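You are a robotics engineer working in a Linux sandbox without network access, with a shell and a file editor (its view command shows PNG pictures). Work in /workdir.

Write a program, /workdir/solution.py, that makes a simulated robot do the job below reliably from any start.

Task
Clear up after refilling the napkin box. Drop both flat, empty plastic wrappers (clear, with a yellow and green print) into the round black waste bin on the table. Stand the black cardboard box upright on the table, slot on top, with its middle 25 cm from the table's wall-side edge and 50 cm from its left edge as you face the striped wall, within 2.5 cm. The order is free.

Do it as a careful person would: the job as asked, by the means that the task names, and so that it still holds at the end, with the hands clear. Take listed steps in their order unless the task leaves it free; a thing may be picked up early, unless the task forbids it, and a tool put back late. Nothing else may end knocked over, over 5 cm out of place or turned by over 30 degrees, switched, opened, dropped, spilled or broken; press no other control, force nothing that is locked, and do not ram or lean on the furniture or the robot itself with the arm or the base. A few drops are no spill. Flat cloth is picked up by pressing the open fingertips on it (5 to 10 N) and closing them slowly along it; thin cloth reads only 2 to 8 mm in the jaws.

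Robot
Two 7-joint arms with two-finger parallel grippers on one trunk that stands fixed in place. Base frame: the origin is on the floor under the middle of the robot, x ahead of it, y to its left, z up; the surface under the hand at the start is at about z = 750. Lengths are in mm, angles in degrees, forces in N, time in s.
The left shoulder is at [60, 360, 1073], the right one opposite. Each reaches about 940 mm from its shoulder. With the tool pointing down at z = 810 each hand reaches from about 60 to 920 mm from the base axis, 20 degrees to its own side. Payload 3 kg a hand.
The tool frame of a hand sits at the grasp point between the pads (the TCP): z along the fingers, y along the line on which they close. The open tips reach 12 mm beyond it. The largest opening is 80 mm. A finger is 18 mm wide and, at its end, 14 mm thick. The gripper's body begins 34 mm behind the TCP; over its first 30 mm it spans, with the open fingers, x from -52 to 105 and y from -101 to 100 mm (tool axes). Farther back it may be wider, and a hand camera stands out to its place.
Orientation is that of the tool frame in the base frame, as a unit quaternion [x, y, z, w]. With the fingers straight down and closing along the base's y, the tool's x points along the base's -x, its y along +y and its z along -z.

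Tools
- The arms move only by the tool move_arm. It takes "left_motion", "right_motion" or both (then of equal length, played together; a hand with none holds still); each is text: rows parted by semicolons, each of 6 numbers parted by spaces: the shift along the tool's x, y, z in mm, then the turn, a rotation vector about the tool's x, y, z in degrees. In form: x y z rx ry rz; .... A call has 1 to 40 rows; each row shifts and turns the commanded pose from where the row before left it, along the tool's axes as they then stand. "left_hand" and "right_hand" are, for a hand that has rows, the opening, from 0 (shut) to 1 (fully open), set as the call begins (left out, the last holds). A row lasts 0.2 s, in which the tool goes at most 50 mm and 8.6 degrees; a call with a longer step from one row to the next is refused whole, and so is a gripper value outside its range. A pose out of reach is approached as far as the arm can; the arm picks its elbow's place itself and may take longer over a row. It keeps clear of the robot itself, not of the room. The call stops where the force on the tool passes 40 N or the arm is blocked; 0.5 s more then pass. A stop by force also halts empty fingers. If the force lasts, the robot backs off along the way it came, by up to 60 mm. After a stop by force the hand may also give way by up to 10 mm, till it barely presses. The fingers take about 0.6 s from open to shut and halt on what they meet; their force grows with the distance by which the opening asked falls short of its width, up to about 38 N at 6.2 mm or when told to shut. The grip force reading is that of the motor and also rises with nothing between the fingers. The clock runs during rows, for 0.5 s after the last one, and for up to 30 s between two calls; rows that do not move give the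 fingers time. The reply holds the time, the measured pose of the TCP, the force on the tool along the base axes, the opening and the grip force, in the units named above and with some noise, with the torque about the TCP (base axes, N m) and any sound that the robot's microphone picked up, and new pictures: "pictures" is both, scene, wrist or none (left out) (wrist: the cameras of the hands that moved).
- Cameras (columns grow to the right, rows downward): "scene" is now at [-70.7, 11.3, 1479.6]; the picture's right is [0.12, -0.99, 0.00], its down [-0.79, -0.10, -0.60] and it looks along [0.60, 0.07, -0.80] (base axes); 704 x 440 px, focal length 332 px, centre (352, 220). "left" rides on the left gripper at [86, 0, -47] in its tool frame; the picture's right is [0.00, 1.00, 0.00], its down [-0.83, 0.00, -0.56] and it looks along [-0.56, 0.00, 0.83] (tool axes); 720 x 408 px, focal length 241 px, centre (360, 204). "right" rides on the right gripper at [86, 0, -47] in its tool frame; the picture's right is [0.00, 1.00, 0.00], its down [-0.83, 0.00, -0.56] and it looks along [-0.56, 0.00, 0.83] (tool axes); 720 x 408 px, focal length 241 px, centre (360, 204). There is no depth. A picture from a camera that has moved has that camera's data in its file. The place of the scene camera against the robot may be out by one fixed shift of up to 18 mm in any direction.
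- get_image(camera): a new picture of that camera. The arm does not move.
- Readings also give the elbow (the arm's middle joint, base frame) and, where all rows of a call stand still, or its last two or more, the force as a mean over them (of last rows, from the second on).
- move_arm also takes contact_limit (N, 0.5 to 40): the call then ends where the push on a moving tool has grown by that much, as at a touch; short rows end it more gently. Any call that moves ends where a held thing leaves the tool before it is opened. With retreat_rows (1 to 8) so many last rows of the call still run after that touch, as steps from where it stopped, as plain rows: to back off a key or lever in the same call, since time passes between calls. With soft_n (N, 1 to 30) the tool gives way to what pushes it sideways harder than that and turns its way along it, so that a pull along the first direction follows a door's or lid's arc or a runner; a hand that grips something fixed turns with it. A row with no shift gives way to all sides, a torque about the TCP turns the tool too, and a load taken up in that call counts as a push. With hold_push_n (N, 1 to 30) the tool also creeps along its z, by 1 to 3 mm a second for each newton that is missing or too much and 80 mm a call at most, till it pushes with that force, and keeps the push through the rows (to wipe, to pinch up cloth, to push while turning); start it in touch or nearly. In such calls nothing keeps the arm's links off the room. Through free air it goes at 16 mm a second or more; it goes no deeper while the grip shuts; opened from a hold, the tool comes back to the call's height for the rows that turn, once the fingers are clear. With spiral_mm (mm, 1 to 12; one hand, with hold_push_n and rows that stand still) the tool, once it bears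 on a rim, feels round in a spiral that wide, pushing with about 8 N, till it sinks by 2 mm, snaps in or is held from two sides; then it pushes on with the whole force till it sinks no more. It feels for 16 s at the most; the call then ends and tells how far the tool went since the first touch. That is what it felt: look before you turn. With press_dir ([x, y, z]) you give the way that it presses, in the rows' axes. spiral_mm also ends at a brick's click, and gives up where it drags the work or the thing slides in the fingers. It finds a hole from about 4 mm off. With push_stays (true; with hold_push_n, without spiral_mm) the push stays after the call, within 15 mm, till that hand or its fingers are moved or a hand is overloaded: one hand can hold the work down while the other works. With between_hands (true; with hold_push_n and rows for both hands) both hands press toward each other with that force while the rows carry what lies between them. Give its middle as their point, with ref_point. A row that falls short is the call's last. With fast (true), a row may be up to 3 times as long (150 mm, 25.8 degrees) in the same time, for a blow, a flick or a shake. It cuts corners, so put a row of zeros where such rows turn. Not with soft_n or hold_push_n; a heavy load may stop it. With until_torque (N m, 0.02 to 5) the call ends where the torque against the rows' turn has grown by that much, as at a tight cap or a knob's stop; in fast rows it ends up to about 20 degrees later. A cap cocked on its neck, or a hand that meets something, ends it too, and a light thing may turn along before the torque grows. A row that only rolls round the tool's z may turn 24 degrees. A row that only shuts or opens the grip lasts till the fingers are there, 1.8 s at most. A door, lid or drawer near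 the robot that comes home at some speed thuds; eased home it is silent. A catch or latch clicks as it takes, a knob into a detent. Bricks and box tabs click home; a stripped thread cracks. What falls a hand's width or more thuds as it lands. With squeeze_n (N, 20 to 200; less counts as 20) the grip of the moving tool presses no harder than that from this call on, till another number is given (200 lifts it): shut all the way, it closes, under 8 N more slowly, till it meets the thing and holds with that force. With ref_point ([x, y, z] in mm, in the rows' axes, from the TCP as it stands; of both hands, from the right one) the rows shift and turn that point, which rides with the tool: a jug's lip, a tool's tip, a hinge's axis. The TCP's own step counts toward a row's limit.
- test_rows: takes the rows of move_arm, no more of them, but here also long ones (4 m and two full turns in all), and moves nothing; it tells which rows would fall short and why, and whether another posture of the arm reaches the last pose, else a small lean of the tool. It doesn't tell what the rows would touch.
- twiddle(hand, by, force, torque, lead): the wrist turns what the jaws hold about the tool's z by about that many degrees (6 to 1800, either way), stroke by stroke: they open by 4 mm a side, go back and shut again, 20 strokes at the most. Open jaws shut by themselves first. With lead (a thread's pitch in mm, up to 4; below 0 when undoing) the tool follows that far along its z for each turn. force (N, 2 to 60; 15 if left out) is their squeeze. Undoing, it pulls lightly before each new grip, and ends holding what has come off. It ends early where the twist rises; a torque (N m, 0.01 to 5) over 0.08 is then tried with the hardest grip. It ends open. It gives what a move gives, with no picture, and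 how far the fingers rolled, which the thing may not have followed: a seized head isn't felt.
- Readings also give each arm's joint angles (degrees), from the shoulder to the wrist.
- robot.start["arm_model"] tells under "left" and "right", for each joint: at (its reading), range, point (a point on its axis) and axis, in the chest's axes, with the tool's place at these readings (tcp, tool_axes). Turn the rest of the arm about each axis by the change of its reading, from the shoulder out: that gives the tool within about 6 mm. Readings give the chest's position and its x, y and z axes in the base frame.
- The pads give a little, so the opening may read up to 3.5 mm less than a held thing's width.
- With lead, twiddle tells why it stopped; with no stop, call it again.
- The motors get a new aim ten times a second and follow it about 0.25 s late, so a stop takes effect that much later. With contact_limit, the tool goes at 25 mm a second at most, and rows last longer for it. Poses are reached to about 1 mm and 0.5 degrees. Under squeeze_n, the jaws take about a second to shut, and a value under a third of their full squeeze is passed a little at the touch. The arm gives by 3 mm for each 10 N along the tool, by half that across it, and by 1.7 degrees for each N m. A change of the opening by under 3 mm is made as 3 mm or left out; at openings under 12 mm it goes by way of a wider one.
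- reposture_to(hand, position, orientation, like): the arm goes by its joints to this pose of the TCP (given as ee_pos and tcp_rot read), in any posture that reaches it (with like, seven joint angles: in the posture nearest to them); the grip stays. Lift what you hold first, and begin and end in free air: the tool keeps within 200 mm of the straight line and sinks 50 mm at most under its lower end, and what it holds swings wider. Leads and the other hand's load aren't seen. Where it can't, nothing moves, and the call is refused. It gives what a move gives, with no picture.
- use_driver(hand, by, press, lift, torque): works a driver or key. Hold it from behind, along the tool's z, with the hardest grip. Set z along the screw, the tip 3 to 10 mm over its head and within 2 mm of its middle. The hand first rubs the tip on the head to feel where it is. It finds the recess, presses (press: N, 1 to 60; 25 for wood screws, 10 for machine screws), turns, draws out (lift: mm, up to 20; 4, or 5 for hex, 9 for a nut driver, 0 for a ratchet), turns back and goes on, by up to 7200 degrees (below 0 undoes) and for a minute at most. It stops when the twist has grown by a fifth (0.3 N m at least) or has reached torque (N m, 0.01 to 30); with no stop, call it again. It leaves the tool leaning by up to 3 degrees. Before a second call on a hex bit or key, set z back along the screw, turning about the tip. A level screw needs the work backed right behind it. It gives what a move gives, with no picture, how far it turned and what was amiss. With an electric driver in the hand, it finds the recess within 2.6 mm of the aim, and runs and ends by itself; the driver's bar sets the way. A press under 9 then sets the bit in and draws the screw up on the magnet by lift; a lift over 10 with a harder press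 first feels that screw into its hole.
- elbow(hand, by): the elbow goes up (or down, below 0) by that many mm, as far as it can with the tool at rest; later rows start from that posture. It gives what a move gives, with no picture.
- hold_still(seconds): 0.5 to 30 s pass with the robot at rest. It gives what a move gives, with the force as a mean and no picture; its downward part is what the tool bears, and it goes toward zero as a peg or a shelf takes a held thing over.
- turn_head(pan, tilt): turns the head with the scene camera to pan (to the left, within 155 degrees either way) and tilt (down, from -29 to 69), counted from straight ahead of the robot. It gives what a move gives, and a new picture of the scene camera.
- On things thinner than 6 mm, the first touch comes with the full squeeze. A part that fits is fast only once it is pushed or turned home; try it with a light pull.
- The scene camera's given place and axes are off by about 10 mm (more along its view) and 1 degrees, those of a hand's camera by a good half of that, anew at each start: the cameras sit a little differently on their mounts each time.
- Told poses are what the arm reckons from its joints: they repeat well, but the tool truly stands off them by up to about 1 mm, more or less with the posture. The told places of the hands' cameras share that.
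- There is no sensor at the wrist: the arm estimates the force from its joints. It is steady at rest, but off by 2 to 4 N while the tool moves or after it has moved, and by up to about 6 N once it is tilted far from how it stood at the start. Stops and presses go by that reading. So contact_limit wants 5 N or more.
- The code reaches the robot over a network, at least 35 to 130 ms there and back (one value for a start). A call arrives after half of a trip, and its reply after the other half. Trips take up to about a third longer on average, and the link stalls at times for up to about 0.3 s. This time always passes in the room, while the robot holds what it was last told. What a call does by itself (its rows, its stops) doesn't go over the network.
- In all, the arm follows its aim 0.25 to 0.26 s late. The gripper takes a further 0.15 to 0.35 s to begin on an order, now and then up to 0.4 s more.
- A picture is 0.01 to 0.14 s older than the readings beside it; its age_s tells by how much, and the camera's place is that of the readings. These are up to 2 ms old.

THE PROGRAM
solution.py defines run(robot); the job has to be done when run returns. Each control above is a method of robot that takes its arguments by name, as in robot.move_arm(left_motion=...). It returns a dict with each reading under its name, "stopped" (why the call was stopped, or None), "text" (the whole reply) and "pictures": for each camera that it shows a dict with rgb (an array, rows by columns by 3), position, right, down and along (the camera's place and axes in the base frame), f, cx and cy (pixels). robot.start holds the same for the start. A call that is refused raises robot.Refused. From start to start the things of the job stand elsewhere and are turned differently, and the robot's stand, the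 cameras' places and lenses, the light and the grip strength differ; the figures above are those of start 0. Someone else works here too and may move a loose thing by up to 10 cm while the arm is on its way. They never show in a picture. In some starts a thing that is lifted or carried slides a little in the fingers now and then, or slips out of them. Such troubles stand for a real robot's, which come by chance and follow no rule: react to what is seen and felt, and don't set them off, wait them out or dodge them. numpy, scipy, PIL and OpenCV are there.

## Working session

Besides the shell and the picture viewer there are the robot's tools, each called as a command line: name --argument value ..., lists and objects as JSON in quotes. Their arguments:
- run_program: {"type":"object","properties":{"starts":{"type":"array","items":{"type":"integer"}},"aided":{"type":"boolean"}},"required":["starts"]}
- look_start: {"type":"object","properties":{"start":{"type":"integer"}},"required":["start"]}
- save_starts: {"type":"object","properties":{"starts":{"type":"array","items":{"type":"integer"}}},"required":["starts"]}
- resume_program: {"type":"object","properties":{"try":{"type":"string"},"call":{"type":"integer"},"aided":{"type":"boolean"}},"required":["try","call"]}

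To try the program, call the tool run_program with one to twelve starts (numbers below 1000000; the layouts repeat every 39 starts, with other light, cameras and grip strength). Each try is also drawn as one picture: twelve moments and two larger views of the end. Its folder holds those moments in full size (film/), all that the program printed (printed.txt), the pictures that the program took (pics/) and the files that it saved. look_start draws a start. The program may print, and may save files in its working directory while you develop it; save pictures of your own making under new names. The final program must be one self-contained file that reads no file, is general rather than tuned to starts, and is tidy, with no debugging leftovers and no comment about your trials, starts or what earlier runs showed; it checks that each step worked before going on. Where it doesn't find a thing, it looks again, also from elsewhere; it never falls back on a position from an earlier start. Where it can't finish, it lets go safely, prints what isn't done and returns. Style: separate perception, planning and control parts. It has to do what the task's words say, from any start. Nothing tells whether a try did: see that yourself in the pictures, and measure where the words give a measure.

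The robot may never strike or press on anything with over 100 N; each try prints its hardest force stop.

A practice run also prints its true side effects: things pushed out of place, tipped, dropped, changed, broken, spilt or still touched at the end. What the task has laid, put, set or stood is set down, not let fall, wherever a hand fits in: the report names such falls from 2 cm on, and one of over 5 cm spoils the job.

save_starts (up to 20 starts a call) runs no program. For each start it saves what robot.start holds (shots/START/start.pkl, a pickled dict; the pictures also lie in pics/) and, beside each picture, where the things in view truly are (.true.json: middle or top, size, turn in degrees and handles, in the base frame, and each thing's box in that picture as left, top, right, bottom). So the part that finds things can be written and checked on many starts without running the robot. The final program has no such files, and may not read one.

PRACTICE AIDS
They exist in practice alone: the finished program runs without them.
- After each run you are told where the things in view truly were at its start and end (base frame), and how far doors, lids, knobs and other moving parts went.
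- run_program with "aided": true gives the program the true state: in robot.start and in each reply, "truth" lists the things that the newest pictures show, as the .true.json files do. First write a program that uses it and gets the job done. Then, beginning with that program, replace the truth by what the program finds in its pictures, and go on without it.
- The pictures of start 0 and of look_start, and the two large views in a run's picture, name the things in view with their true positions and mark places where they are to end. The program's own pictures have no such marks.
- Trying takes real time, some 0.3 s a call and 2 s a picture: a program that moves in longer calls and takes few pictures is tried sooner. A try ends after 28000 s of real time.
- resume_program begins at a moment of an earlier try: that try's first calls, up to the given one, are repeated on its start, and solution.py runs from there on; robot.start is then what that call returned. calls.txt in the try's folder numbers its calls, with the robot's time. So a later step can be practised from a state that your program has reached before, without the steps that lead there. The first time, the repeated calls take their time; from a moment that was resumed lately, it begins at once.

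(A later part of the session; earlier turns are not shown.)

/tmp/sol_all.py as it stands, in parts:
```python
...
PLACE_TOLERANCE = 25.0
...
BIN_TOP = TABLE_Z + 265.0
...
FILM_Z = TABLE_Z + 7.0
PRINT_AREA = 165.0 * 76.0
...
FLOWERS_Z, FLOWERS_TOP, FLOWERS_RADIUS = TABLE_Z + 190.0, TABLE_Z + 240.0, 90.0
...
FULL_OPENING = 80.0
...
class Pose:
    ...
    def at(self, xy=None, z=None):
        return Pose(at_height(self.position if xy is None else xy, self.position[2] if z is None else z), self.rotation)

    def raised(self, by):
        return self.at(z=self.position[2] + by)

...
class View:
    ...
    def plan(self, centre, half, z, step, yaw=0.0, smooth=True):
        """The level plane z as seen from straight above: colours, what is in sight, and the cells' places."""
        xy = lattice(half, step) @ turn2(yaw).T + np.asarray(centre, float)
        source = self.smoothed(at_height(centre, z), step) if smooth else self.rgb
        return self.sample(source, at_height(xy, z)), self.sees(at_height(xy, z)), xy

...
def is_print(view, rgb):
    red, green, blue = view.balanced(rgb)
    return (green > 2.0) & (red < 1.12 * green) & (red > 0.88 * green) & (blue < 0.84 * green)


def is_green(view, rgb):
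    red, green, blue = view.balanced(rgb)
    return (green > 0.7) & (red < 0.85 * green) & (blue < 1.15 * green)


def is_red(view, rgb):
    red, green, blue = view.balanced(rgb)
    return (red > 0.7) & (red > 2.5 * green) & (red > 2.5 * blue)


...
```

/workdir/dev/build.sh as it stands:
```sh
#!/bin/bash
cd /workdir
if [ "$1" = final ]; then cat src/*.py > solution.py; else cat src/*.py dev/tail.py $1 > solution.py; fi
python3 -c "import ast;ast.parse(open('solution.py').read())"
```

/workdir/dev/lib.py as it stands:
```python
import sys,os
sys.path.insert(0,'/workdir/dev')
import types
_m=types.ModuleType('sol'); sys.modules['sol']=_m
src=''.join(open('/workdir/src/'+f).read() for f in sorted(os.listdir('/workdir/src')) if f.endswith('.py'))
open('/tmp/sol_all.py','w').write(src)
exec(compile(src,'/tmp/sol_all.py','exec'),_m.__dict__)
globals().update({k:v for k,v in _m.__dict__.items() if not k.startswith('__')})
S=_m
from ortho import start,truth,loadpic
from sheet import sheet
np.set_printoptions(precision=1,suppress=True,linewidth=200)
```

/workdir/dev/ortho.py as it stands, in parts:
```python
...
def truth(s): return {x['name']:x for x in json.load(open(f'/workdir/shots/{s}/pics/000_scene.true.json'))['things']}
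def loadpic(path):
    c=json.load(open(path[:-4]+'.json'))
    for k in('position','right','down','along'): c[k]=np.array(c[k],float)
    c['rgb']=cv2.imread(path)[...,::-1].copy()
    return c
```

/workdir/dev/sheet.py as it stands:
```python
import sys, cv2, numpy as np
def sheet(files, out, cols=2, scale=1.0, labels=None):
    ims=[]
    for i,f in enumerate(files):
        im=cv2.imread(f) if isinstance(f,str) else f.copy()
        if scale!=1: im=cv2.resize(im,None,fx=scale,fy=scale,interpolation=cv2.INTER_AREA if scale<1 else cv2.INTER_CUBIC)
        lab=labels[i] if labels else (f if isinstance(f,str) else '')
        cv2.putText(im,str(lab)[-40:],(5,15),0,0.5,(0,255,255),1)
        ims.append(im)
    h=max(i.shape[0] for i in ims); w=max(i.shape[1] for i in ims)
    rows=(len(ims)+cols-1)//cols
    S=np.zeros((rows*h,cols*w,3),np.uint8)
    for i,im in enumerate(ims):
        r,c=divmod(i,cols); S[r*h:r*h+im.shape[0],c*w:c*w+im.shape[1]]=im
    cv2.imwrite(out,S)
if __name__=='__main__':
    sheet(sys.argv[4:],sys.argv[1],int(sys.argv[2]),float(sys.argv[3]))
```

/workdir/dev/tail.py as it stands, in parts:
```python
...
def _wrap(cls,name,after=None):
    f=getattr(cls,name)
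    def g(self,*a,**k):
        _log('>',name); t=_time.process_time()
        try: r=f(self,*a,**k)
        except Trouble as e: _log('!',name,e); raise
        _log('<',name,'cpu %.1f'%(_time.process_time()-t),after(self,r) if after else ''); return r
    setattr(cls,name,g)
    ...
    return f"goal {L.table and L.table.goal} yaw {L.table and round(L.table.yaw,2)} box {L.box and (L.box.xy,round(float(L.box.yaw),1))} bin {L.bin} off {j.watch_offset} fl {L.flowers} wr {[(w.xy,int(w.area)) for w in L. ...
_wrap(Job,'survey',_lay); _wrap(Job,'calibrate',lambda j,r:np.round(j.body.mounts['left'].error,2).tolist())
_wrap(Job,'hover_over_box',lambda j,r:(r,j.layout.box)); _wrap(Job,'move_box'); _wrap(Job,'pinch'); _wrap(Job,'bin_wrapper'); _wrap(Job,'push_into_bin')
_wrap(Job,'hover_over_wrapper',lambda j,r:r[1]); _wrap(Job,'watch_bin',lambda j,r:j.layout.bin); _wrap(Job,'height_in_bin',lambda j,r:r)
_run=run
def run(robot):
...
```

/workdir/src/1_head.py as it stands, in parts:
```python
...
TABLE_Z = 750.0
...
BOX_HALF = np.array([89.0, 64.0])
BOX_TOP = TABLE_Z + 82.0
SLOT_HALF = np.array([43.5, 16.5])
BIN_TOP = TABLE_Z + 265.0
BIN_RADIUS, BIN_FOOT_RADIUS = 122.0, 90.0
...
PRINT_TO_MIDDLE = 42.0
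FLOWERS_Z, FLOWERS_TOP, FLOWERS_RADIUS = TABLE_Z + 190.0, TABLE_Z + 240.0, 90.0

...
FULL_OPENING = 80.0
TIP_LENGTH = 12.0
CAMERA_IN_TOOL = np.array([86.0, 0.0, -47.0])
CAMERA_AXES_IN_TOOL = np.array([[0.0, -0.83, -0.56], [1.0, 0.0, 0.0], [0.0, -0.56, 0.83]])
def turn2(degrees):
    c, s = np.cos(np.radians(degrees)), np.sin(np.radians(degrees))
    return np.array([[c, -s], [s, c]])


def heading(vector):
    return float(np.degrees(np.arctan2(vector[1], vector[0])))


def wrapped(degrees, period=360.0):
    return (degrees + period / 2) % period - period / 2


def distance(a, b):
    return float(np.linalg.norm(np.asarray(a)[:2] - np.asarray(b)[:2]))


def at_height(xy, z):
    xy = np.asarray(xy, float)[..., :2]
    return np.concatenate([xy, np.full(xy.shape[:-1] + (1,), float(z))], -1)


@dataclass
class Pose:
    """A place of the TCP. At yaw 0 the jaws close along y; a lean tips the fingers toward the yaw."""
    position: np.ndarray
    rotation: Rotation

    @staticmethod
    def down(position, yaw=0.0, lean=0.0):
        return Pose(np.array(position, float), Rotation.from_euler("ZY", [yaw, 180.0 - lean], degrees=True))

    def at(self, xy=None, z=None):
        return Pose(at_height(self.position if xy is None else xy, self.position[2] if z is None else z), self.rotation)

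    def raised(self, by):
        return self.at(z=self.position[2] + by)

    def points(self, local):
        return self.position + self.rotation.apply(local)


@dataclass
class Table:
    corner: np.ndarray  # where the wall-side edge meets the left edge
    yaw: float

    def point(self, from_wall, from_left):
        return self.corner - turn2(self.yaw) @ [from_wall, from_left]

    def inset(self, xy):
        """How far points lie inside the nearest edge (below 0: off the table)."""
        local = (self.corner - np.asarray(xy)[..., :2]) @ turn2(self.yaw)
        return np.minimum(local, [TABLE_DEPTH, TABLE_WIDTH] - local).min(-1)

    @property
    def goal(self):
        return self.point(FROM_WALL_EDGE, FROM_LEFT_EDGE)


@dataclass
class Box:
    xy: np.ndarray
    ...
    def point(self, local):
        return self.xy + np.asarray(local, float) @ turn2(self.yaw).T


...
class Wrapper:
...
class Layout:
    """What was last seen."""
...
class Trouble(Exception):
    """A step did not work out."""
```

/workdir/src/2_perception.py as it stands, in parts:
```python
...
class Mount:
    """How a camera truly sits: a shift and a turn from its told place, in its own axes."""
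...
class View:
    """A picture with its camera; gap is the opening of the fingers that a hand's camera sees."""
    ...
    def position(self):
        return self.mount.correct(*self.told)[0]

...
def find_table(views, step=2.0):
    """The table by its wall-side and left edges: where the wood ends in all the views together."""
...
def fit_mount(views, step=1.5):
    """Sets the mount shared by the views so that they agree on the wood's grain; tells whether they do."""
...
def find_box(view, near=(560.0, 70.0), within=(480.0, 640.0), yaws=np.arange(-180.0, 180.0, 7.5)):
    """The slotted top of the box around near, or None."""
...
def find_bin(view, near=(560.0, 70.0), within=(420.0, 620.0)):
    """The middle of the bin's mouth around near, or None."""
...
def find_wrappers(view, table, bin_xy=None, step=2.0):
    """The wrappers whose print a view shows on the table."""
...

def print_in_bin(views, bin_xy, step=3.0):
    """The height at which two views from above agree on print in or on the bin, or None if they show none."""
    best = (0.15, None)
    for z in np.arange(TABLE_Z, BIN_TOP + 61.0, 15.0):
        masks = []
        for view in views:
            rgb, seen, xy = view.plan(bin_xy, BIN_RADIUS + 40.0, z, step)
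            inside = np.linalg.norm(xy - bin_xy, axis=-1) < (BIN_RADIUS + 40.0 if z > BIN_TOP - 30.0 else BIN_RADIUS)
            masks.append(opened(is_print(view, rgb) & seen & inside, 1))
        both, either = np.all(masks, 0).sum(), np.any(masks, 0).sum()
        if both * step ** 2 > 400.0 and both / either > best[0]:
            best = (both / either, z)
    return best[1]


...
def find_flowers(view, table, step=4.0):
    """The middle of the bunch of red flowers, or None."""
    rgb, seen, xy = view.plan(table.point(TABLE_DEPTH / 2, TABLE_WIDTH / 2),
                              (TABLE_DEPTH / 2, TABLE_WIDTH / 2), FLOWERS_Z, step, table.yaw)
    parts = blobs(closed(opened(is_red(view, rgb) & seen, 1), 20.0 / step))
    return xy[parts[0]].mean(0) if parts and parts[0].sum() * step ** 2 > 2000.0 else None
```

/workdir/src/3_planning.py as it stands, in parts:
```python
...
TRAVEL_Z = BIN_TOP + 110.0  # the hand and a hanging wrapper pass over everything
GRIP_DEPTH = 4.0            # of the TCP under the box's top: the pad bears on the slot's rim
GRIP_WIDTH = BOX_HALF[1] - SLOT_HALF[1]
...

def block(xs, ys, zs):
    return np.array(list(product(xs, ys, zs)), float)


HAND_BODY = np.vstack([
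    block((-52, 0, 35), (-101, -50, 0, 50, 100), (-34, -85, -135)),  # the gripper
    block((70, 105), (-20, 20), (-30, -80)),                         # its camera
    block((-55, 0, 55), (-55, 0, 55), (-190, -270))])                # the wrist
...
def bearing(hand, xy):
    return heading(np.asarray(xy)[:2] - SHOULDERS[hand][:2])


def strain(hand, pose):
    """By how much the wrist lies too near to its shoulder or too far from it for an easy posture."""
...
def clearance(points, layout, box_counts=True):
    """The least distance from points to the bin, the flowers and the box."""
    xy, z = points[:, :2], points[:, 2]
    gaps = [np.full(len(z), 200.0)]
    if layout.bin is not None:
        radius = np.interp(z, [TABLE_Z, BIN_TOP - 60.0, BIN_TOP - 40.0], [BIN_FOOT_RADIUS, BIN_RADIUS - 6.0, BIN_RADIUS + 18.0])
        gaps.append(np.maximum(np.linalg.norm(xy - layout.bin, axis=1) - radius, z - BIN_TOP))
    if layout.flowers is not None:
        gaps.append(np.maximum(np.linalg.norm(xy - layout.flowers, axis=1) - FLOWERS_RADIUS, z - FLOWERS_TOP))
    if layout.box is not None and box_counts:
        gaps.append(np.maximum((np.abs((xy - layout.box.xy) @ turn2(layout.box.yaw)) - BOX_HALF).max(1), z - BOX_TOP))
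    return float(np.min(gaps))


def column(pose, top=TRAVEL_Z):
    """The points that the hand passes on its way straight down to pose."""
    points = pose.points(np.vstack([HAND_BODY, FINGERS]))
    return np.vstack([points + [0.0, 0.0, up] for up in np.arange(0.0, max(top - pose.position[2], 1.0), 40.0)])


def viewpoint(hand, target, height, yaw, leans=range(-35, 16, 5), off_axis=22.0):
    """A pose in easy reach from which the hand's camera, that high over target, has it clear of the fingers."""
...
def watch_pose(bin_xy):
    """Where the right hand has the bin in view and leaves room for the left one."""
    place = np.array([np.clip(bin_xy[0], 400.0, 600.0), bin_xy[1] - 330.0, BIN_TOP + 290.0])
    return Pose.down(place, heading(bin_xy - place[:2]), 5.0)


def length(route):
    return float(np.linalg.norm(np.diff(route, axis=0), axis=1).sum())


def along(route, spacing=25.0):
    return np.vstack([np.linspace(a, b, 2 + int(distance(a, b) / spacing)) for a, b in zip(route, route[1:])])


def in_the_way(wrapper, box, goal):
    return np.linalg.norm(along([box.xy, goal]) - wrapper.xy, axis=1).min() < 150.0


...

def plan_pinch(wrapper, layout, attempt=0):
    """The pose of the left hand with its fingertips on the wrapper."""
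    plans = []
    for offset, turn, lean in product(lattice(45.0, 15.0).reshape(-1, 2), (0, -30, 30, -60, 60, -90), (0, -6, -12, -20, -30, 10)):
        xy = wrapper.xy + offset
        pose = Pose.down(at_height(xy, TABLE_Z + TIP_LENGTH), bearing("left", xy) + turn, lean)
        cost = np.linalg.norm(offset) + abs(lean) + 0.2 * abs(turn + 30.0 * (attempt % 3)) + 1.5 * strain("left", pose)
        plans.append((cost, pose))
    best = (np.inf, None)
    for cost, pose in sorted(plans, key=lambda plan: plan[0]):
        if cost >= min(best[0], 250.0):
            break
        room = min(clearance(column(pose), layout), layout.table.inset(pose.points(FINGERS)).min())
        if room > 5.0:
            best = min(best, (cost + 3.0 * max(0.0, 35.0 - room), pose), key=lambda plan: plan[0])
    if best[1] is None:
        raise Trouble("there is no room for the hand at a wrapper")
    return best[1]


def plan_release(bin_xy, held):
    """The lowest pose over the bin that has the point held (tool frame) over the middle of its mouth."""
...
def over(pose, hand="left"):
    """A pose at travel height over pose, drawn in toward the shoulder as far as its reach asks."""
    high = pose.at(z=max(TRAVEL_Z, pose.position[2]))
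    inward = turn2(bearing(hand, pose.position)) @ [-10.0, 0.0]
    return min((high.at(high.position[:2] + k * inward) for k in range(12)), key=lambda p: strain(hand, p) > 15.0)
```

View /workdir/view/a.png

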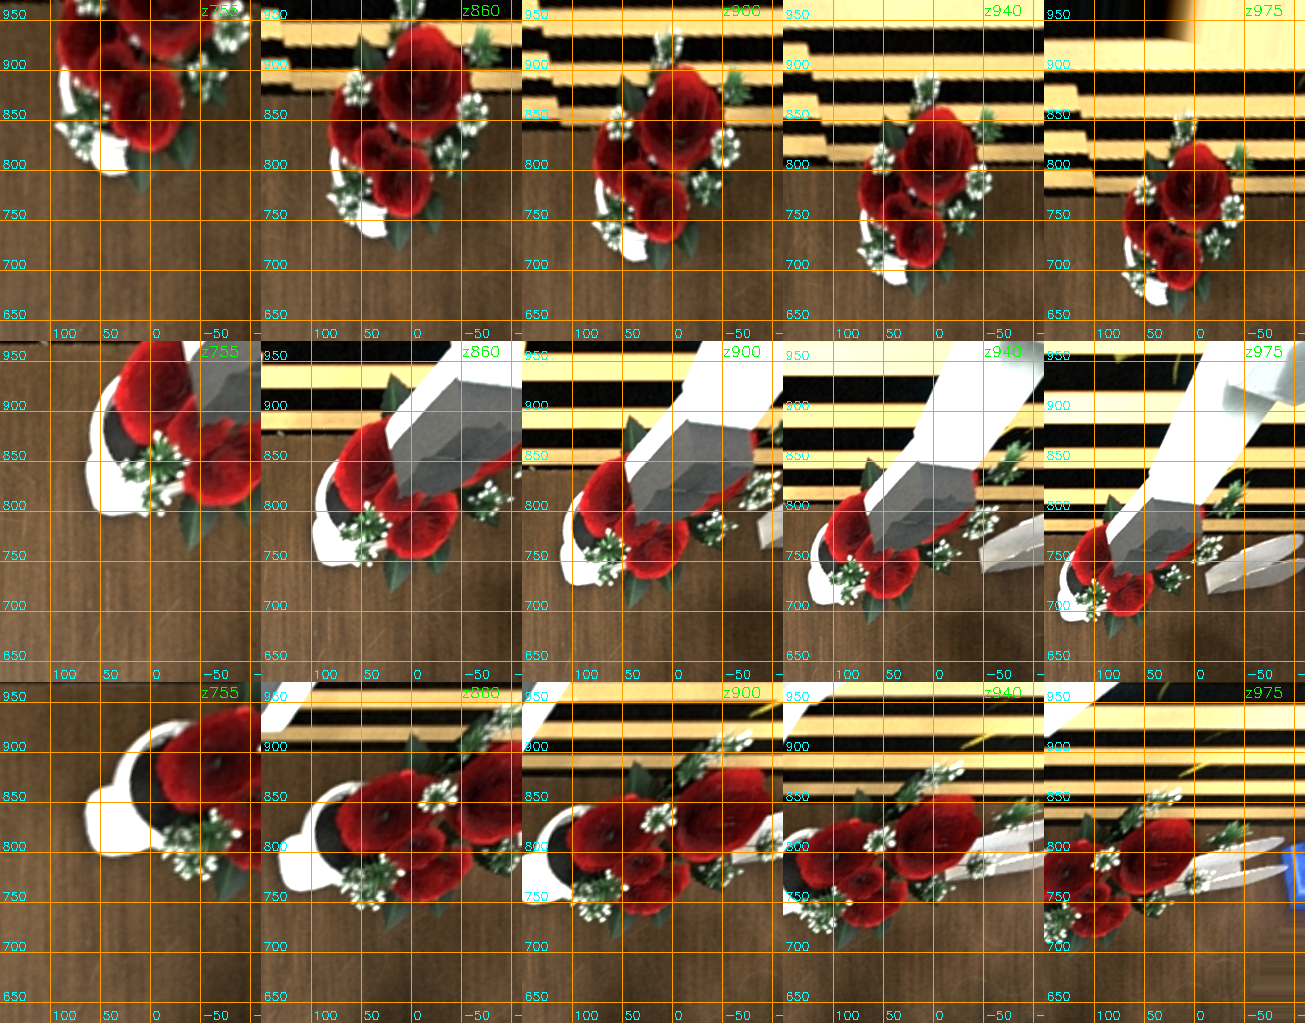

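View /workdir/view/b.png

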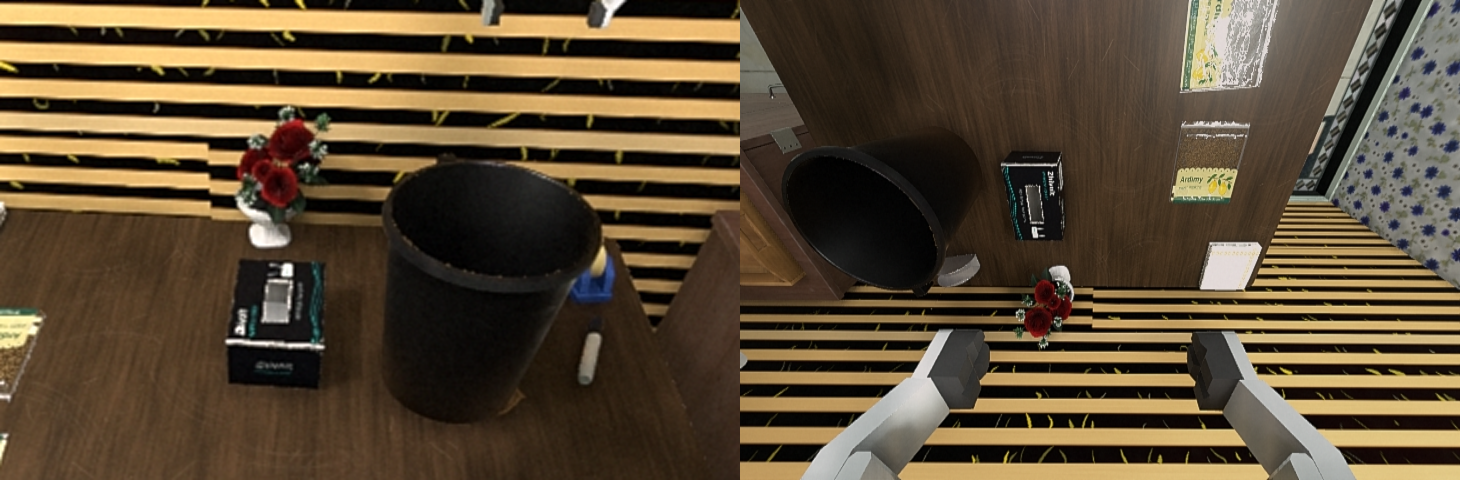

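```bash
cd /workdir && python3 - <<'EOF'
p='src/1_head.py'; s=open(p).read()
s=s.replace("FLOWERS_Z, FLOWERS_TOP, FLOWERS_RADIUS = TABLE_Z + 190.0, TABLE_Z + 240.0, 90.0",
"FLOWERS_Z, FLOWERS_TOP = TABLE_Z + 155.0, TABLE_Z + 240.0\nFLOWERS_RADIUS, POT_RADIUS = 95.0, 65.0")
s=s.replace("SLOT_HALF = np.array([43.5, 16.5])\n","")
s=s.replace("TIP_LENGTH = 12.0\n","TIP_LENGTH, TIP_THICKNESS = 12.0, 14.0\n")
open(p,'w').write(s)

p='src/3_planning.py'; s=open(p).read()
a=s.index('GRIP_DEPTH = 4.0'); b=s.index('def block(')
s=s[:a]+'''SLOT_Z = BOX_TOP - 2.0      # of the TCP, with the fingertips in the slot
SLOT_PLAY = np.array([3.0, 8.0])  # of the spread fingers, along the slot and across it
HOOK_PULL = 120.0


'''+s[b:]
s=s.replace('''        gaps.append(np.maximum(np.linalg.norm(xy - layout.flowers, axis=1) - FLOWERS_RADIUS, z - FLOWERS_TOP))''',
'''        radius = np.where(z > BOX_TOP + 10.0, FLOWERS_RADIUS, POT_RADIUS)
        gaps.append(np.maximum(np.linalg.norm(xy - layout.flowers, axis=1) - radius, z - FLOWERS_TOP))''')
a=s.index('@dataclass\nclass BoxGrip'); b=s.index('def plan_pinch(')
s=s[:a]+'''@dataclass
class SlotHold:
    """A way to slide the box by its slot. Nothing is squeezed, for the card would crack."""
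    offset: tuple  # of the TCP from the box's middle, in the box's axes
    turn: float
    lean: float
    entering: float  # the opening on the way in
    sliding: float

    @staticmethod
    def spread(turn):
        """Both fingers in the slot, spread along it: the box follows in any direction."""
        return SlotHold((-2.0, 0.0), turn, 0.0, 28.0, 48.0)

    @staticmethod
    def hook(end, side, turn, lean):
        """One finger at an end of the slot: it draws the box that way, out of a tight place."""
        return SlotHold((20.0 * end, side * (70.0 + TIP_THICKNESS) / 2), turn, lean, 70.0, 70.0)

    def pose(self, box):
        return Pose.down(at_height(box.point(self.offset), SLOT_Z), box.yaw + self.turn, self.lean)

    def awkwardness(self, box, layout):
        pose = self.pose(box)
        twisted = not -110.0 < wrapped(box.yaw + self.turn - bearing("left", box.xy)) < 95.0
        return (1000.0 * twisted + 8.0 * max(0.0, strain("left", pose) - 48.0) + abs(self.lean)
                + 6.0 * max(0.0, 25.0 - clearance(column(pose), layout, box_counts=False)))


def route_cost(route, hold, box, layout):
    """The length of a route of the box's middle, and more for coming near to things or to an edge."""
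    outline = box.point(block((-1, -0.5, 0, 0.5, 1), (-1, 0, 1), (0,))[:, :2] * BOX_HALF)
    load = np.vstack([at_height(outline, BOX_TOP), hold.pose(box).points(HAND_BODY)])
    stops = along(route)
    room = np.array([clearance(load + at_height(stop - box.xy, 0.0), layout, box_counts=False) for stop in stops])
    film = min((np.linalg.norm(stops - wrapper.xy, axis=1).min() for wrapper in layout.wrappers), default=np.inf)
    edge = layout.table.inset(stops)
    strained = max(strain("left", hold.pose(Box(stop, box.yaw))) for stop in stops)
    return (length(route) + 3.0 * np.maximum(0.0, 35.0 - room).sum() + 3.0 * max(0.0, 175.0 - film)
            + 20.0 * max(0.0, min(edge[0], 90.0) - edge.min()) + 8.0 * max(0.0, strained - 48.0))


def plan_slide_home(box, layout):
    """(cost, hold, route) for sliding box all the way to the goal."""
    goal = layout.table.goal
    cost, hold = min(((hold.awkwardness(box, layout) + hold.awkwardness(Box(goal, box.yaw), layout), hold)
                      for hold in map(SlotHold.spread, (-90.0, 90.0))), key=lambda plan: plan[0])
    middle, across = (box.xy + goal) / 2, turn2(heading(goal - box.xy)) @ [0.0, 1.0]
    bends = [middle + across * out for out in (-200.0, -120.0, -60.0, 60.0, 120.0, 200.0)]
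    bends += [np.array([box.xy[0], goal[1]]), np.array([goal[0], box.xy[1]])]
    routes = [[box.xy, goal]] + [[box.xy, bend, goal] for bend in bends]
    return min(((cost + route_cost(route, hold, box, layout), hold, route) for route in routes), key=lambda plan: plan[0])


def plan_slide(layout):
    """The hold and the route of the box's middle: to the goal, or first to where there is room for that."""
    box = layout.box
    plans = [plan_slide_home(box, layout)]
    for end in (1, -1) if plans[0][1].awkwardness(box, layout) > 30.0 else ():
        drawn = Box(box.point([end * HOOK_PULL, 0.0]), box.yaw)
        hooks = [SlotHold.hook(end, *choice) for choice in product((1, -1), (0.0, 180.0), (0.0, -10.0, -20.0, 10.0))]
        cost, hold = min(((hold.awkwardness(box, layout) + hold.awkwardness(drawn, layout), hold) for hold in hooks),
                         key=lambda plan: plan[0])
        route = [box.xy, drawn.xy]
        onward = plan_slide_home(drawn, layout)[0] - distance(drawn.xy, layout.table.goal) + distance(box.xy, layout.table.goal)
        plans.append((cost + route_cost(route, hold, box, layout) - HOOK_PULL + onward, hold, route))
    _, hold, route = min(plans, key=lambda plan: plan[0])
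    if clearance(column(hold.pose(box)), layout, box_counts=False) < -10.0:
        raise Trouble("there is no room for the hand at the box")
    return hold, route


'''+s[b:]
open(p,'w').write(s)
EOF
cat > dev/t2.py <<'EOF'
from lib import *
import time
for s in range(39):
    T=truth(s); top=np.array(T['table']['top'][:2]); c=np.array(T['slotted cardboard box']['centre'][:2]); n=np.array(T['waste bin']['centre'][:2])
    W=[Wrapper(np.array(T[k]['centre'][:2]),None,1) for k in T if 'wrapper' in k]
    L=Layout(Table(top+[270,630],0.0),Box(c,0.0),n,top+[110,-60],tuple(W))
    out=[]; t=time.time()
    for k in range(3):
        hold,route=plan_slide(L)
        out.append(f"{hold.offset} t{hold.turn:.0f} l{hold.lean:.0f} room{clearance(column(hold.pose(L.box)),L,False):.0f} {[p.astype(int).tolist() for p in route]}")
        L.box=Box(route[-1],0.0)
        if distance(route[-1],L.table.goal)<1: break
    if len(out)>1 or len(route)>2 or 't-90' not in out[0]: print(s,'%.1fs'%(time.time()-t),' => '.join(out))
EOF
cd dev && python3 t2.py
```

```text
1 0.0s (-2.0, 0.0) t-90 l0 room76 [[540, 58], [623, 180], [770, 201]]
5 0.0s (-2.0, 0.0) t-90 l0 room42 [[308, -58], [482, 122], [720, 201]]
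6 0.0s (-2.0, 0.0) t-90 l0 room44 [[427, 107], [547, 232], [720, 250]]
8 0.1s (20.0, -42.0) t0 l0 room200 [[306, 197], [426, 197]] => (-2.0, 0.0) t-90 l0 room200 [[426, 197], [720, 150]]
9 0.1s (-20.0, 42.0) t0 l0 room26 [[709, 49], [589, 49]] => (-2.0, 0.0) t-90 l0 room48 [[589, 49], [634, 189], [770, 250]]
10 0.0s (-2.0, 0.0) t-90 l0 room64 [[420, 35], [541, 170], [720, 200]]
11 0.0s (-2.0, 0.0) t-90 l0 room31 [[501, 15], [571, 153], [720, 200]]
15 0.1s (20.0, 42.0) t0 l-20 room97 [[266, 126], [386, 126]] => (-2.0, 0.0) t-90 l0 room101 [[386, 126], [720, 251]]
16 0.0s (-2.0, 0.0) t-90 l0 room7 [[377, 32], [516, 191], [720, 250]]
17 0.1s (20.0, -42.0) t0 l0 room80 [[334, 232], [454, 232]] => (-2.0, 0.0) t-90 l0 room160 [[454, 232], [720, 201]]
22 0.1s (20.0, -42.0) t0 l-10 room136 [[321, 243], [441, 243]] => (-2.0, 0.0) t-90 l0 room200 [[441, 243], [720, 251]]
27 0.0s (-2.0, 0.0) t-90 l0 room89 [[380, 70], [521, 213], [720, 250]]
28 0.0s (-2.0, 0.0) t-90 l0 room87 [[414, 62], [542, 185], [720, 200]]
30 0.0s (-2.0, 0.0) t-90 l0 room70 [[427, 41], [544, 173], [720, 200]]
32 0.0s (-2.0, 0.0) t-90 l0 room79 [[376, 77], [520, 217], [720, 251]]
33 0.0s (-2.0, 0.0) t-90 l0 room96 [[438, -4], [550, 126], [720, 151]]
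36 0.0s (-2.0, 0.0) t-90 l0 room135 [[476, 102], [575, 206], [720, 200]]
```

```bash
cd /workdir && sed -i 's/+ 6.0 \* max(0.0, 25.0 - clearance(column(pose), layout, box_counts=False)))/+ 12.0 * max(0.0, 25.0 - clearance(column(pose), layout, box_counts=False)))/' src/3_planning.py && cat > src/4_control.py <<'EOF'


# ======================================================================================
# Control
# ======================================================================================

class Body:
    """The robot's controls, in terms of poses in the base frame."""
    MAX_ROWS, MAX_STRIDE, MAX_TURN = 40, 48.0, 8.2
    STILL = np.zeros(6)

    def __init__(self, robot):
        self.robot = robot
        self.reading = robot.start
        self.mounts = {camera: Mount() for camera in ("scene", "left", "right")}

    def pose(self, hand):
        return Pose(np.array(self.reading[f"{hand}_ee_pos"], float), Rotation.from_quat(self.reading[f"{hand}_tcp_rot"]))

    def gap(self, hand):
        return float(self.reading[f"{hand}_finger_gap"])

    def view(self, camera, reading=None):
        """A camera's picture out of a reading, or a new one."""
        picture = (reading or self.robot.get_image(camera=camera))["pictures"][camera]
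        return View(picture, self.mounts[camera], None if camera == "scene" else self.gap(camera))

    def turn_head(self, pan, tilt):
        return self.view("scene", self.robot.turn_head(pan=pan, tilt=tilt))

    def _rows(self, hand, poses, stride):
        here, rows = self.pose(hand), []
        for pose in poses:
            shift, turn = pose.position - here.position, (here.rotation.inv() * pose.rotation).as_rotvec(degrees=True)
            count = max(1, int(np.ceil(max(np.linalg.norm(shift) / stride, np.linalg.norm(turn) / self.MAX_TURN))))
            for k in range(count):
                axes = here.rotation * Rotation.from_rotvec(turn * k / count, degrees=True)
                rows.append(np.r_[axes.inv().apply(shift), turn] / count)
            here = pose
        return rows

    def _play(self, hand, rows, opening=None, **options):
        """Runs rows; tells why they were stopped, or None."""
        if opening is not None:
            options[f"{hand}_hand"] = float(np.clip(opening / FULL_OPENING, 0.0, 1.0))
        for first_row in range(0, len(rows), self.MAX_ROWS):
            text = "; ".join(" ".join(f"{value:.3f}" for value in row) for row in rows[first_row:first_row + self.MAX_ROWS])
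            try:
                self.reading = self.robot.move_arm(**{f"{hand}_motion": text}, **options)
            except self.robot.Refused as refusal:
                raise Trouble(f"a move was refused ({refusal})") from refusal
            if self.reading["stopped"]:
                break
        return self.reading["stopped"]

    def move(self, hand, *poses, stride=MAX_STRIDE, rest=0, **options):
        """Goes through poses, stride mm a row, and stands still for rest rows."""
        return self._play(hand, self._rows(hand, poses, stride) + [self.STILL] * rest, **options)

    def grip(self, hand, opening, rows=3, **options):
        return self._play(hand, [self.STILL] * rows, opening, **options)

    def reach(self, hand, *poses, within=15.0, **options):
        """Goes through poses and makes sure that the hand arrives."""
        stopped = self.move(hand, *poses, **options)
        if not stopped and np.linalg.norm(self.pose(hand).position - poses[-1].position) > within:
            stopped = self.move(hand, poses[-1], **options)
        if stopped or np.linalg.norm(self.pose(hand).position - poses[-1].position) > within:
            raise Trouble(f"the {hand} hand did not get to its place ({stopped or 'out of reach'})")

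    def travel(self, hand, pose, **options):
        """Goes to pose over the top of everything on the table, and comes to rest there."""
        here = self.pose(hand)
        way = [here.at(z=TRAVEL_Z)] if here.position[2] < TRAVEL_Z - 40.0 else []
        way += [pose.at(z=TRAVEL_Z)] if pose.position[2] < TRAVEL_Z - 40.0 else []
        self.reach(hand, *way, pose, rest=3, **options)

    def feel(self, hand, pose, force=5.0, stride=2.0, **options):
        """Goes slowly toward pose; tells whether a touch ended the move."""
        return bool(self.move(hand, pose, stride=stride, contact_limit=force, **options))

    def work_free(self, hand, pulls=400):
        """Draws a hand that is slow to come off the table straight up, pull by pull."""
        for _ in range(pulls):
            here = self.pose(hand)
            if here.position[2] > TABLE_Z + 45.0:
                return
            self._play(hand, [np.r_[here.rotation.inv().apply([0.0, 0.0, 40.0]), 0.0, 0.0, 0.0]] + [self.STILL] * 10)
        raise Trouble(f"the {hand} hand is stuck")
EOF
cat > src/5_job.py <<'EOF'


# ======================================================================================
# The job
# ======================================================================================

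def first(*options):
    """The first of the options that is not None; those that are functions are called in turn."""
    for option in options:
        value = option() if callable(option) else option
        if value is not None:
            return value
    return None


class Lookout:
    """Takes the cameras to where they see the things, and keeps the layout up to date."""
    HEAD_POSES = ((5.0, 50.0), (25.0, 55.0), (-20.0, 50.0), (0.0, 65.0))
    OVERVIEWS = (Pose.down((500.0, 30.0, 1270.0), -10.0, -22.0), Pose.down((620.0, 420.0, 1230.0), 0.0, -18.0))
    TURNED_VIEWS = (Pose.down((600.0, 150.0, 1130.0), -80.0, -15.0), Pose.down((620.0, 330.0, 1130.0), 70.0, -15.0))
    FURTHER_VIEWS = (Pose.down((730.0, 330.0, 1150.0), 0.0, -10.0), Pose.down((400.0, 500.0, 1230.0), 0.0, -30.0),
                     Pose.down((400.0, 100.0, 1230.0), -30.0, -30.0), Pose.down((640.0, 0.0, 1200.0), -30.0, -5.0))

    def __init__(self, body, layout):
        self.body, self.layout = body, layout
        self.watch_offset = np.zeros(2)  # from what the right camera makes of the bin to what the left one does

    def look_from(self, pose):
        self.body.travel("left", pose, opening=FULL_OPENING, within=40.0)
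        return self.body.view("left")

    def post_watch(self):
        """Finds the bin with the head's camera and takes the right hand aside, looking at it."""
        self.layout.bin = first(find_bin(self.body.view("scene", self.body.robot.start)),
                                *(lambda head=head: find_bin(self.body.turn_head(*head)) for head in self.HEAD_POSES))
        if self.layout.bin is None:
            raise Trouble("the waste bin was not found")
        self.body.travel("right", watch_pose(self.layout.bin), opening=FULL_OPENING)

    def measure_table(self):
        """Learns how the left camera sits, then where the table's edges are; gives the views taken."""
        views = [self.look_from(pose) for pose in self.OVERVIEWS[:1] + self.TURNED_VIEWS + self.OVERVIEWS[1:]]
        for pose in self.FURTHER_VIEWS + (None,):
            fitted = fit_mount(views)
            if not fitted:
                self.body.mounts["left"].error = np.zeros(6)
            self.layout.table = find_table(views)
            if pose is None or fitted and self.layout.table is not None:
                break
            views.append(self.look_from(pose))
        if self.layout.table is None:
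            raise Trouble("the table's edges were not found")
        return views

    def survey(self, wrappers_expected):
        """Renews the layout from the left hand's views, with further ones while something is missing."""
        layout = self.layout
        if layout.bin is None:
            self.post_watch()
        views = self.measure_table() if layout.table is None else [self.look_from(pose) for pose in self.OVERVIEWS]
        self.place_bin(views[0])
        layout.flowers = first(find_flowers(views[0], layout.table), layout.flowers)
        for pose in self.FURTHER_VIEWS + (None,):
            layout.box = self.box_in(views)
            layout.wrappers = merged([find_wrappers(view, layout.table, layout.bin) for view in views])
            if pose is None or layout.box is not None and len(layout.wrappers) >= wrappers_expected:
                break
            views.append(self.look_from(pose))
        if layout.box is None:
            raise Trouble("the box was not found")

    def place_bin(self, view):
        watch = self.body.view("right")
        watched = first(find_bin(watch, self.layout.bin, 180.0), lambda: find_bin(watch))
        seen = find_bin(view, self.layout.bin, 180.0) if watched is None else find_bin(view, watched, 40.0)
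        if seen is not None and watched is not None:
            self.watch_offset = seen - watched
        self.layout.bin = first(seen, watched, self.layout.bin)

    def watch_bin(self):
        """Renews the bin's place from the right hand's camera."""
        seen = find_bin(self.body.view("right"), self.layout.bin - self.watch_offset, 150.0)
        if seen is not None:
            self.layout.bin = seen + self.watch_offset

    def box_in(self, views):
        """The box, from the view that is the most nearly over it."""
        known = first(self.layout.box, *(lambda view=view: find_box(view) for view in views))
        if known is None:
            return None
        views = sorted(views, key=lambda view: distance(view.position, known.xy))
        return first(*(lambda view=view: find_box(view, known.xy, 30.0, [known.yaw]) for view in views[:2]),
                     *(lambda view=view: find_box(view) for view in views))

    def height_in_bin(self):
        """Looks into the bin with the right hand: how high the topmost wrapper lies, or None."""
        target, views = at_height(self.layout.bin, BIN_TOP), []
        for side in (-45.0, 45.0):
            self.body.travel("right", viewpoint("right", target + [0.0, side, 0.0], 260.0, 0.0), within=40.0)
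            views.append(self.body.view("right"))
        self.body.travel("right", watch_pose(self.layout.bin))
        return print_in_bin(views, self.layout.bin)


class Job:
    WRAPPERS = 2
    ROUNDS = 16
    AIM = 10.0  # the box is slid again while it is farther than this from its place

    def __init__(self, robot):
        self.body = Body(robot)
        self.layout = Layout()
        self.lookout = Lookout(self.body, self.layout)
        self.dropped = 0
        self.bin_checked = True
        self.missed_pinches = 0
        self.slides = 0
        self.picked_at = None

    # ---- the box

    def box_error(self):
        return distance(self.layout.box.xy, self.layout.table.goal)

    def hover_over_slot(self):
        """Brings the fingers over the slot, following the box if it has been moved."""
        body, layout = self.body, self.layout
        for _ in range(4):
            hold, route = plan_slide(layout)
            body.travel("left", hold.pose(layout.box).raised(150.0), opening=hold.entering)
            for height in (60.0, None):
                box = find_box(body.view("left"), layout.box.xy, 20.0, [layout.box.yaw])
                if box is None or distance(box.xy, layout.box.xy) > 15.0 or abs(wrapped(box.yaw - layout.box.yaw)) > 8.0:
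                    break
                layout.box = box
                if height is None:
                    return hold, [box.xy] + route[1:]
                body.reach("left", hold.pose(box).raised(height), stride=24.0, rest=3)
            target = at_height(layout.box.xy, BOX_TOP)
            view = self.lookout.look_from(viewpoint("left", target, 380.0, bearing("left", target)))
            layout.box = self.lookout.box_in([view])
            if layout.box is None:
                raise Trouble("the box is no longer where it was")
            self.lookout.watch_bin()
        raise Trouble("the box could not be approached")

    def slide_box(self):
        body, layout = self.body, self.layout
        self.slides += 1
        hold, route = self.hover_over_slot()
        yaw, pose = layout.box.yaw, hold.pose(layout.box)
        body.reach("left", pose.raised(22.0), stride=20.0, within=2.5)
        if body.feel("left", pose) and body.pose("left").position[2] > SLOT_Z + 4.0:
            raise Trouble("the fingers did not go into the slot")
        layout.box = Box(route[-1], yaw)
        body.grip("left", hold.sliding, rows=2)
        body.reach("left", *(hold.pose(Box(xy, yaw)) for xy in route[1:]), stride=14.0, within=4.0)
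        if hold.sliding > hold.entering:
            nudges = [layout.box.point(SLOT_PLAY * way) for way in ((1, 0), (0, 1), (-1, 0), (0, -1), (0, 0))]
            body.reach("left", *(hold.pose(Box(xy, yaw)) for xy in nudges), stride=3.0, within=4.0)
        body.grip("left", hold.entering, rows=2)
        body.reach("left", body.pose("left").raised(40.0), stride=10.0)

    # ---- the wrappers

    def hover_over_wrapper(self, wrapper):
        """Brings the open fingers over the wrapper, following it if it has been moved."""
        body, layout = self.body, self.layout
        for _ in range(4):
            pose = plan_pinch(wrapper, layout, self.missed_pinches)
            body.travel("left", pose.raised(150.0), opening=FULL_OPENING)
            seen = find_wrappers(body.view("left"), layout.table, layout.bin)
            again = min(seen, key=lambda other: distance(other.xy, wrapper.xy), default=None)
            if again is None or distance(again.xy, wrapper.xy) > 160.0:
                raise Trouble("a wrapper is no longer where it was")
            if distance(again.xy, wrapper.xy) < 20.0:
                return pose, again
            wrapper = again
        raise Trouble("a wrapper could not be approached")

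    def pinch(self, pose):
        """Presses the fingertips on the film, draws up a fold in short steps and lifts it."""
        body = self.body
        body.reach("left", pose.raised(50.0), within=10.0)
        body.reach("left", pose.raised(26.0), stride=12.0, within=3.0)
        if not body.feel("left", pose.raised(-8.0)):
            raise Trouble("the fingers did not touch the table")
        push = 5.0 + min(self.missed_pinches, 3)
        body.grip("left", FULL_OPENING, hold_push_n=push)
        for opening in np.arange(FULL_OPENING - 10.0, -1.0, -10.0):
            body.grip("left", opening, rows=1, hold_push_n=push)
            if body.gap("left") > opening + 8.0:
                break
        body.move("left", body.pose("left").raised(40.0), stride=8.0)
        body.work_free("left")
        if not self.holds_film():
            self.missed_pinches += 1
            raise Trouble("the fingers did not get hold of a wrapper")
        self.picked_at = pose

    def holds_film(self):
        return 0.7 < self.body.gap("left") < 12.0

    def carry(self, *poses, **options):
        self.body.reach("left", *poses, **options)
        if not self.holds_film():
            raise Trouble("a wrapper slipped out of the jaws")

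    def bin_wrapper(self, wrapper):
        body, layout = self.body, self.layout
        pose, wrapper = self.hover_over_wrapper(wrapper)
        self.pinch(pose)
        held = 0.8 * pose.rotation.inv().apply(at_height(wrapper.xy - pose.position[:2], 0.0))
        self.carry(pose.at(z=TRAVEL_Z), stride=36.0)
        self.lookout.watch_bin()
        self.bin_checked = False
        for _ in range(3):
            aimed = layout.bin
            release = plan_release(aimed, held)
            self.carry(over(release), stride=36.0, within=40.0)
            self.lookout.watch_bin()
            if distance(layout.bin, aimed) < 15.0:
                break
        self.carry(release.raised(45.0), stride=20.0, within=5.0)
        body.feel("left", release, stride=4.0)
        body.grip("left", FULL_OPENING, rows=6)
        self.dropped += 1
        body.reach("left", release.raised(45.0), over(release), stride=20.0, within=40.0)

    def push_into_bin(self):
        release = plan_release(self.layout.bin, np.zeros(3))
        self.body.travel("left", over(release), opening=0.0, within=40.0)
        self.body.reach("left", release.raised(70.0), stride=20.0)
        self.body.feel("left", release, stride=4.0)
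        self.body.reach("left", release.raised(45.0), over(release), stride=20.0, within=40.0)

    # ---- the whole

    def next_step(self):
        """Looks the table over; gives what to do next, or None when there is nothing."""
        layout = self.layout
        self.lookout.survey(self.WRAPPERS - self.dropped)
        if not self.bin_checked:
            height = self.lookout.height_in_bin()
            if height is not None and height > BIN_TOP - 50.0:
                return self.push_into_bin
            self.bin_checked = True
        blocking = [wrapper for wrapper in layout.wrappers if in_the_way(wrapper, layout.box, layout.table.goal)]
        if self.box_error() > (self.AIM if self.slides < 4 else PLACE_TOLERANCE - 7.0) and not blocking:
            return self.slide_box
        if layout.wrappers:
            return lambda: self.bin_wrapper((blocking or layout.wrappers)[0])
        return None

    def let_go(self):
        """Lays down what the left hand holds and takes it clear."""
        body = self.body
        body.work_free("left")
        if self.holds_film() and self.picked_at is not None:
            body.travel("left", self.picked_at.raised(45.0))
        if body.gap("left") < 12.0:
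            body.grip("left", FULL_OPENING)
        here = body.pose("left")
        body.move("left", here.at(z=max(here.position[2], TRAVEL_Z)), stride=24.0)

    def undone(self):
        layout = self.layout
        if layout.table is None or layout.box is None or self.box_error() > PLACE_TOLERANCE:
            yield "the box is not on its place"
        if layout.wrappers or self.dropped < self.WRAPPERS or not self.bin_checked:
            yield "not both wrappers are known to be in the bin"

    def do(self):
        for _ in range(self.ROUNDS):
            try:
                step = self.next_step()
                if step is None:
                    break
                step()
            except Trouble as trouble:
                print("Trouble:", trouble)
                try:
                    self.let_go()
                except Trouble as worse:
                    print("Giving up:", worse)
                    break
        undone = list(self.undone())
        print("Not done: " + "; ".join(undone) if undone else "Done.")


def run(robot):
    Job(robot).do()
EOF
python3 - <<'EOF'
p='/workdir/src/2_perception.py'; s=open(p).read()
s=s.replace('''def print_in_bin(''','''def merged(sightings):
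    """One wrapper for each that any view shows, from the view that shows the most of it."""
    wrappers = []
    for wrapper in sorted((wrapper for seen in sightings for wrapper in seen), key=lambda wrapper: abs(wrapper.area - PRINT_AREA)):
        if all(distance(wrapper.print_xy, other.print_xy) > 80.0 for other in wrappers):
            wrappers.append(wrapper)
    return tuple(wrappers)


def print_in_bin(''')
open(p,'w').write(s)
p='/workdir/dev/tail.py'; s=open(p).read()
a=s.index("_wrap(Job,'survey'"); b=s.index("_run=run")
s=s[:a]+'''_wrap(Lookout,'survey',_lay); _wrap(Lookout,'measure_table',lambda j,r:np.round(j.body.mounts['left'].error,2).tolist())
_wrap(Job,'hover_over_slot',lambda j,r:(r,j.layout.box)); _wrap(Job,'slide_box'); _wrap(Job,'pinch'); _wrap(Job,'bin_wrapper'); _wrap(Job,'push_into_bin')
_wrap(Job,'hover_over_wrapper',lambda j,r:r[1]); _wrap(Lookout,'watch_bin',lambda j,r:j.layout.bin); _wrap(Lookout,'height_in_bin',lambda j,r:r)
'''+s[b:]
open(p,'w').write(s)
EOF
dev/build.sh; cat > dev/t8.py <<'EOF'
from lib import *
import glob,json,time
for d in sorted(glob.glob('/workdir/runs/009_start*')):
    T=json.load(open(d+'/truth.json')); tb=Table(np.array(T['table']['top'][:2])+[270,630],0.0)
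    m=Mount(); fs=sorted(glob.glob(d+'/pics/*_left.png'))[1:5]
    views=[View(loadpic(f),m,80.0) for f in fs]; fit_mount(views)
    W=[np.array(T[k]['centre'][:2]) for k in T if 'wrapper' in k]; n=np.array(T['waste bin']['centre'][:2])
    def e(w): return min((w.xy-c for c in W),key=np.linalg.norm).astype(int).tolist(),int(w.area/100)
    S=[find_wrappers(v,tb,n) for v in views]
    print(d[-2:],[[e(w) for w in s] for s in S],'=>',[e(w) for w in merged(S)], find_flowers(views[0],tb)-T['table']['top'][:2],find_bin(views[0],n,40.)-n)
EOF
cd dev; python3 t8.py
```

```text
39 [[([6, 3], 141), ([6, -43], 128)], [([43, -61], 21)], [([3, -48], 142), ([1, 5], 136)], [([-11, -27], 230), ([65, -39], 40)]] => [([6, -43], 128), ([1, 5], 136)] [114.  -60.4] [  4. -15.]
41 [[([5, 0], 142)], [([5, -64], 92), ([3, -23], 59)], [([4, -48], 145), ([1, 3], 137)], [([-2, -3], 126), ([66, -43], 28)]] => [([-2, -3], 126), ([4, -48], 145)] [ 76.6 -60.5] [ 9. -1.]
44 [[([2, 6], 129), ([6, -42], 117)], [([40, -57], 23)], [([0, 8], 132), ([2, -2], 123)], [([-16, -29], 218), ([59, -41], 39)]] => [([2, -2], 123), ([2, 6], 129)] [159.5 -99.5] [-7. -6.]
47 [[([6, 1], 135), ([13, -43], 112)], [([9, -62], 94), ([5, -20], 58)], [([6, -47], 140), ([1, 3], 129)], [([-9, -4], 151), ([65, -37], 29)]] => [([1, 3], 129), ([13, -43], 112)] [196.3 -57.8] [ 13. -10.]
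50 [[([5, 4], 139), ([4, -42], 120)], [], [([1, 10], 134), ([0, -47], 137)], [([-1, 3], 126), ([68, -41], 25)]] => [([-1, 3], 126), ([4, -42], 120)] [ 59.6 -62.1] [ 5. -1.]
53 [[([5, 3], 147), ([6, -44], 138)], [], [([2, 6], 137), ([0, -49], 136)], [([-2, 3], 142), ([64, -44], 35)]] => [([0, -49], 136), ([2, 6], 137)] [ 79.8 -62.1] [0. 3.]
56 [[([4, 1], 136), ([6, -45], 117)], [([42, -62], 19)], [([1, 4], 135), ([3, -50], 138)], [([-4, -1], 130), ([67, -38], 29)]] => [([-4, -1], 130), ([6, -45], 117)] [ 56.3 -61.3] [ -3. -12.]
59 [[([6, 2], 142), ([7, -46], 138)], [], [([2, 4], 140), ([0, -50], 136)], [([-3, 1], 148), ([37, -48], 87)]] => [([0, -50], 136), ([2, 4], 140)] [162.7 -90.7] [12. -4.]
```

```bash
cd /workdir/dev && cat > t9.py <<'EOF'
from lib import *
import glob,json,time
rows=[]
for d in ['/workdir/runs/009_start%d'%k for k in (39,47,56)]:
    T=json.load(open(d+'/truth.json')); top=np.array(T['table']['top'][:2])
    m=Mount(); fs=sorted(glob.glob(d+'/pics/*_left.png'))[1:5]
    views=[View(loadpic(f),m,80.0) for f in fs]; fit_mount(views)
    row=[]
    for v in (views[0],views[2],views[3]):
        rgb,seen,xy=v.plan(top+[-339,359],110,FILM_Z,2.0)
        mk=np.zeros_like(rgb); mk[is_print(v,rgb)]=(255,255,0); mk[is_green(v,rgb)]=(0,160,0)
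        row+= [rgb,mk]
    for v in views:
        rgb,seen,xy=v.plan(top+[110,-60],220,FLOWERS_Z,4.0)
        rgb=rgb*seen[...,None]; rgb[is_red(v,rgb)]=(255,0,255); rgb[55,:]=rgb[:,55]=(0,255,0); row.append(rgb)
    rows.append(np.hstack([r[::-1,::-1,::-1] for r in row]))
cv2.imwrite('/workdir/view/a.png',cv2.resize(np.vstack(rows).astype(np.uint8),None,fx=1.4,fy=1.4,interpolation=cv2.INTER_NEAREST))
EOF
python3 t9.py
```

```text
(no output)
```

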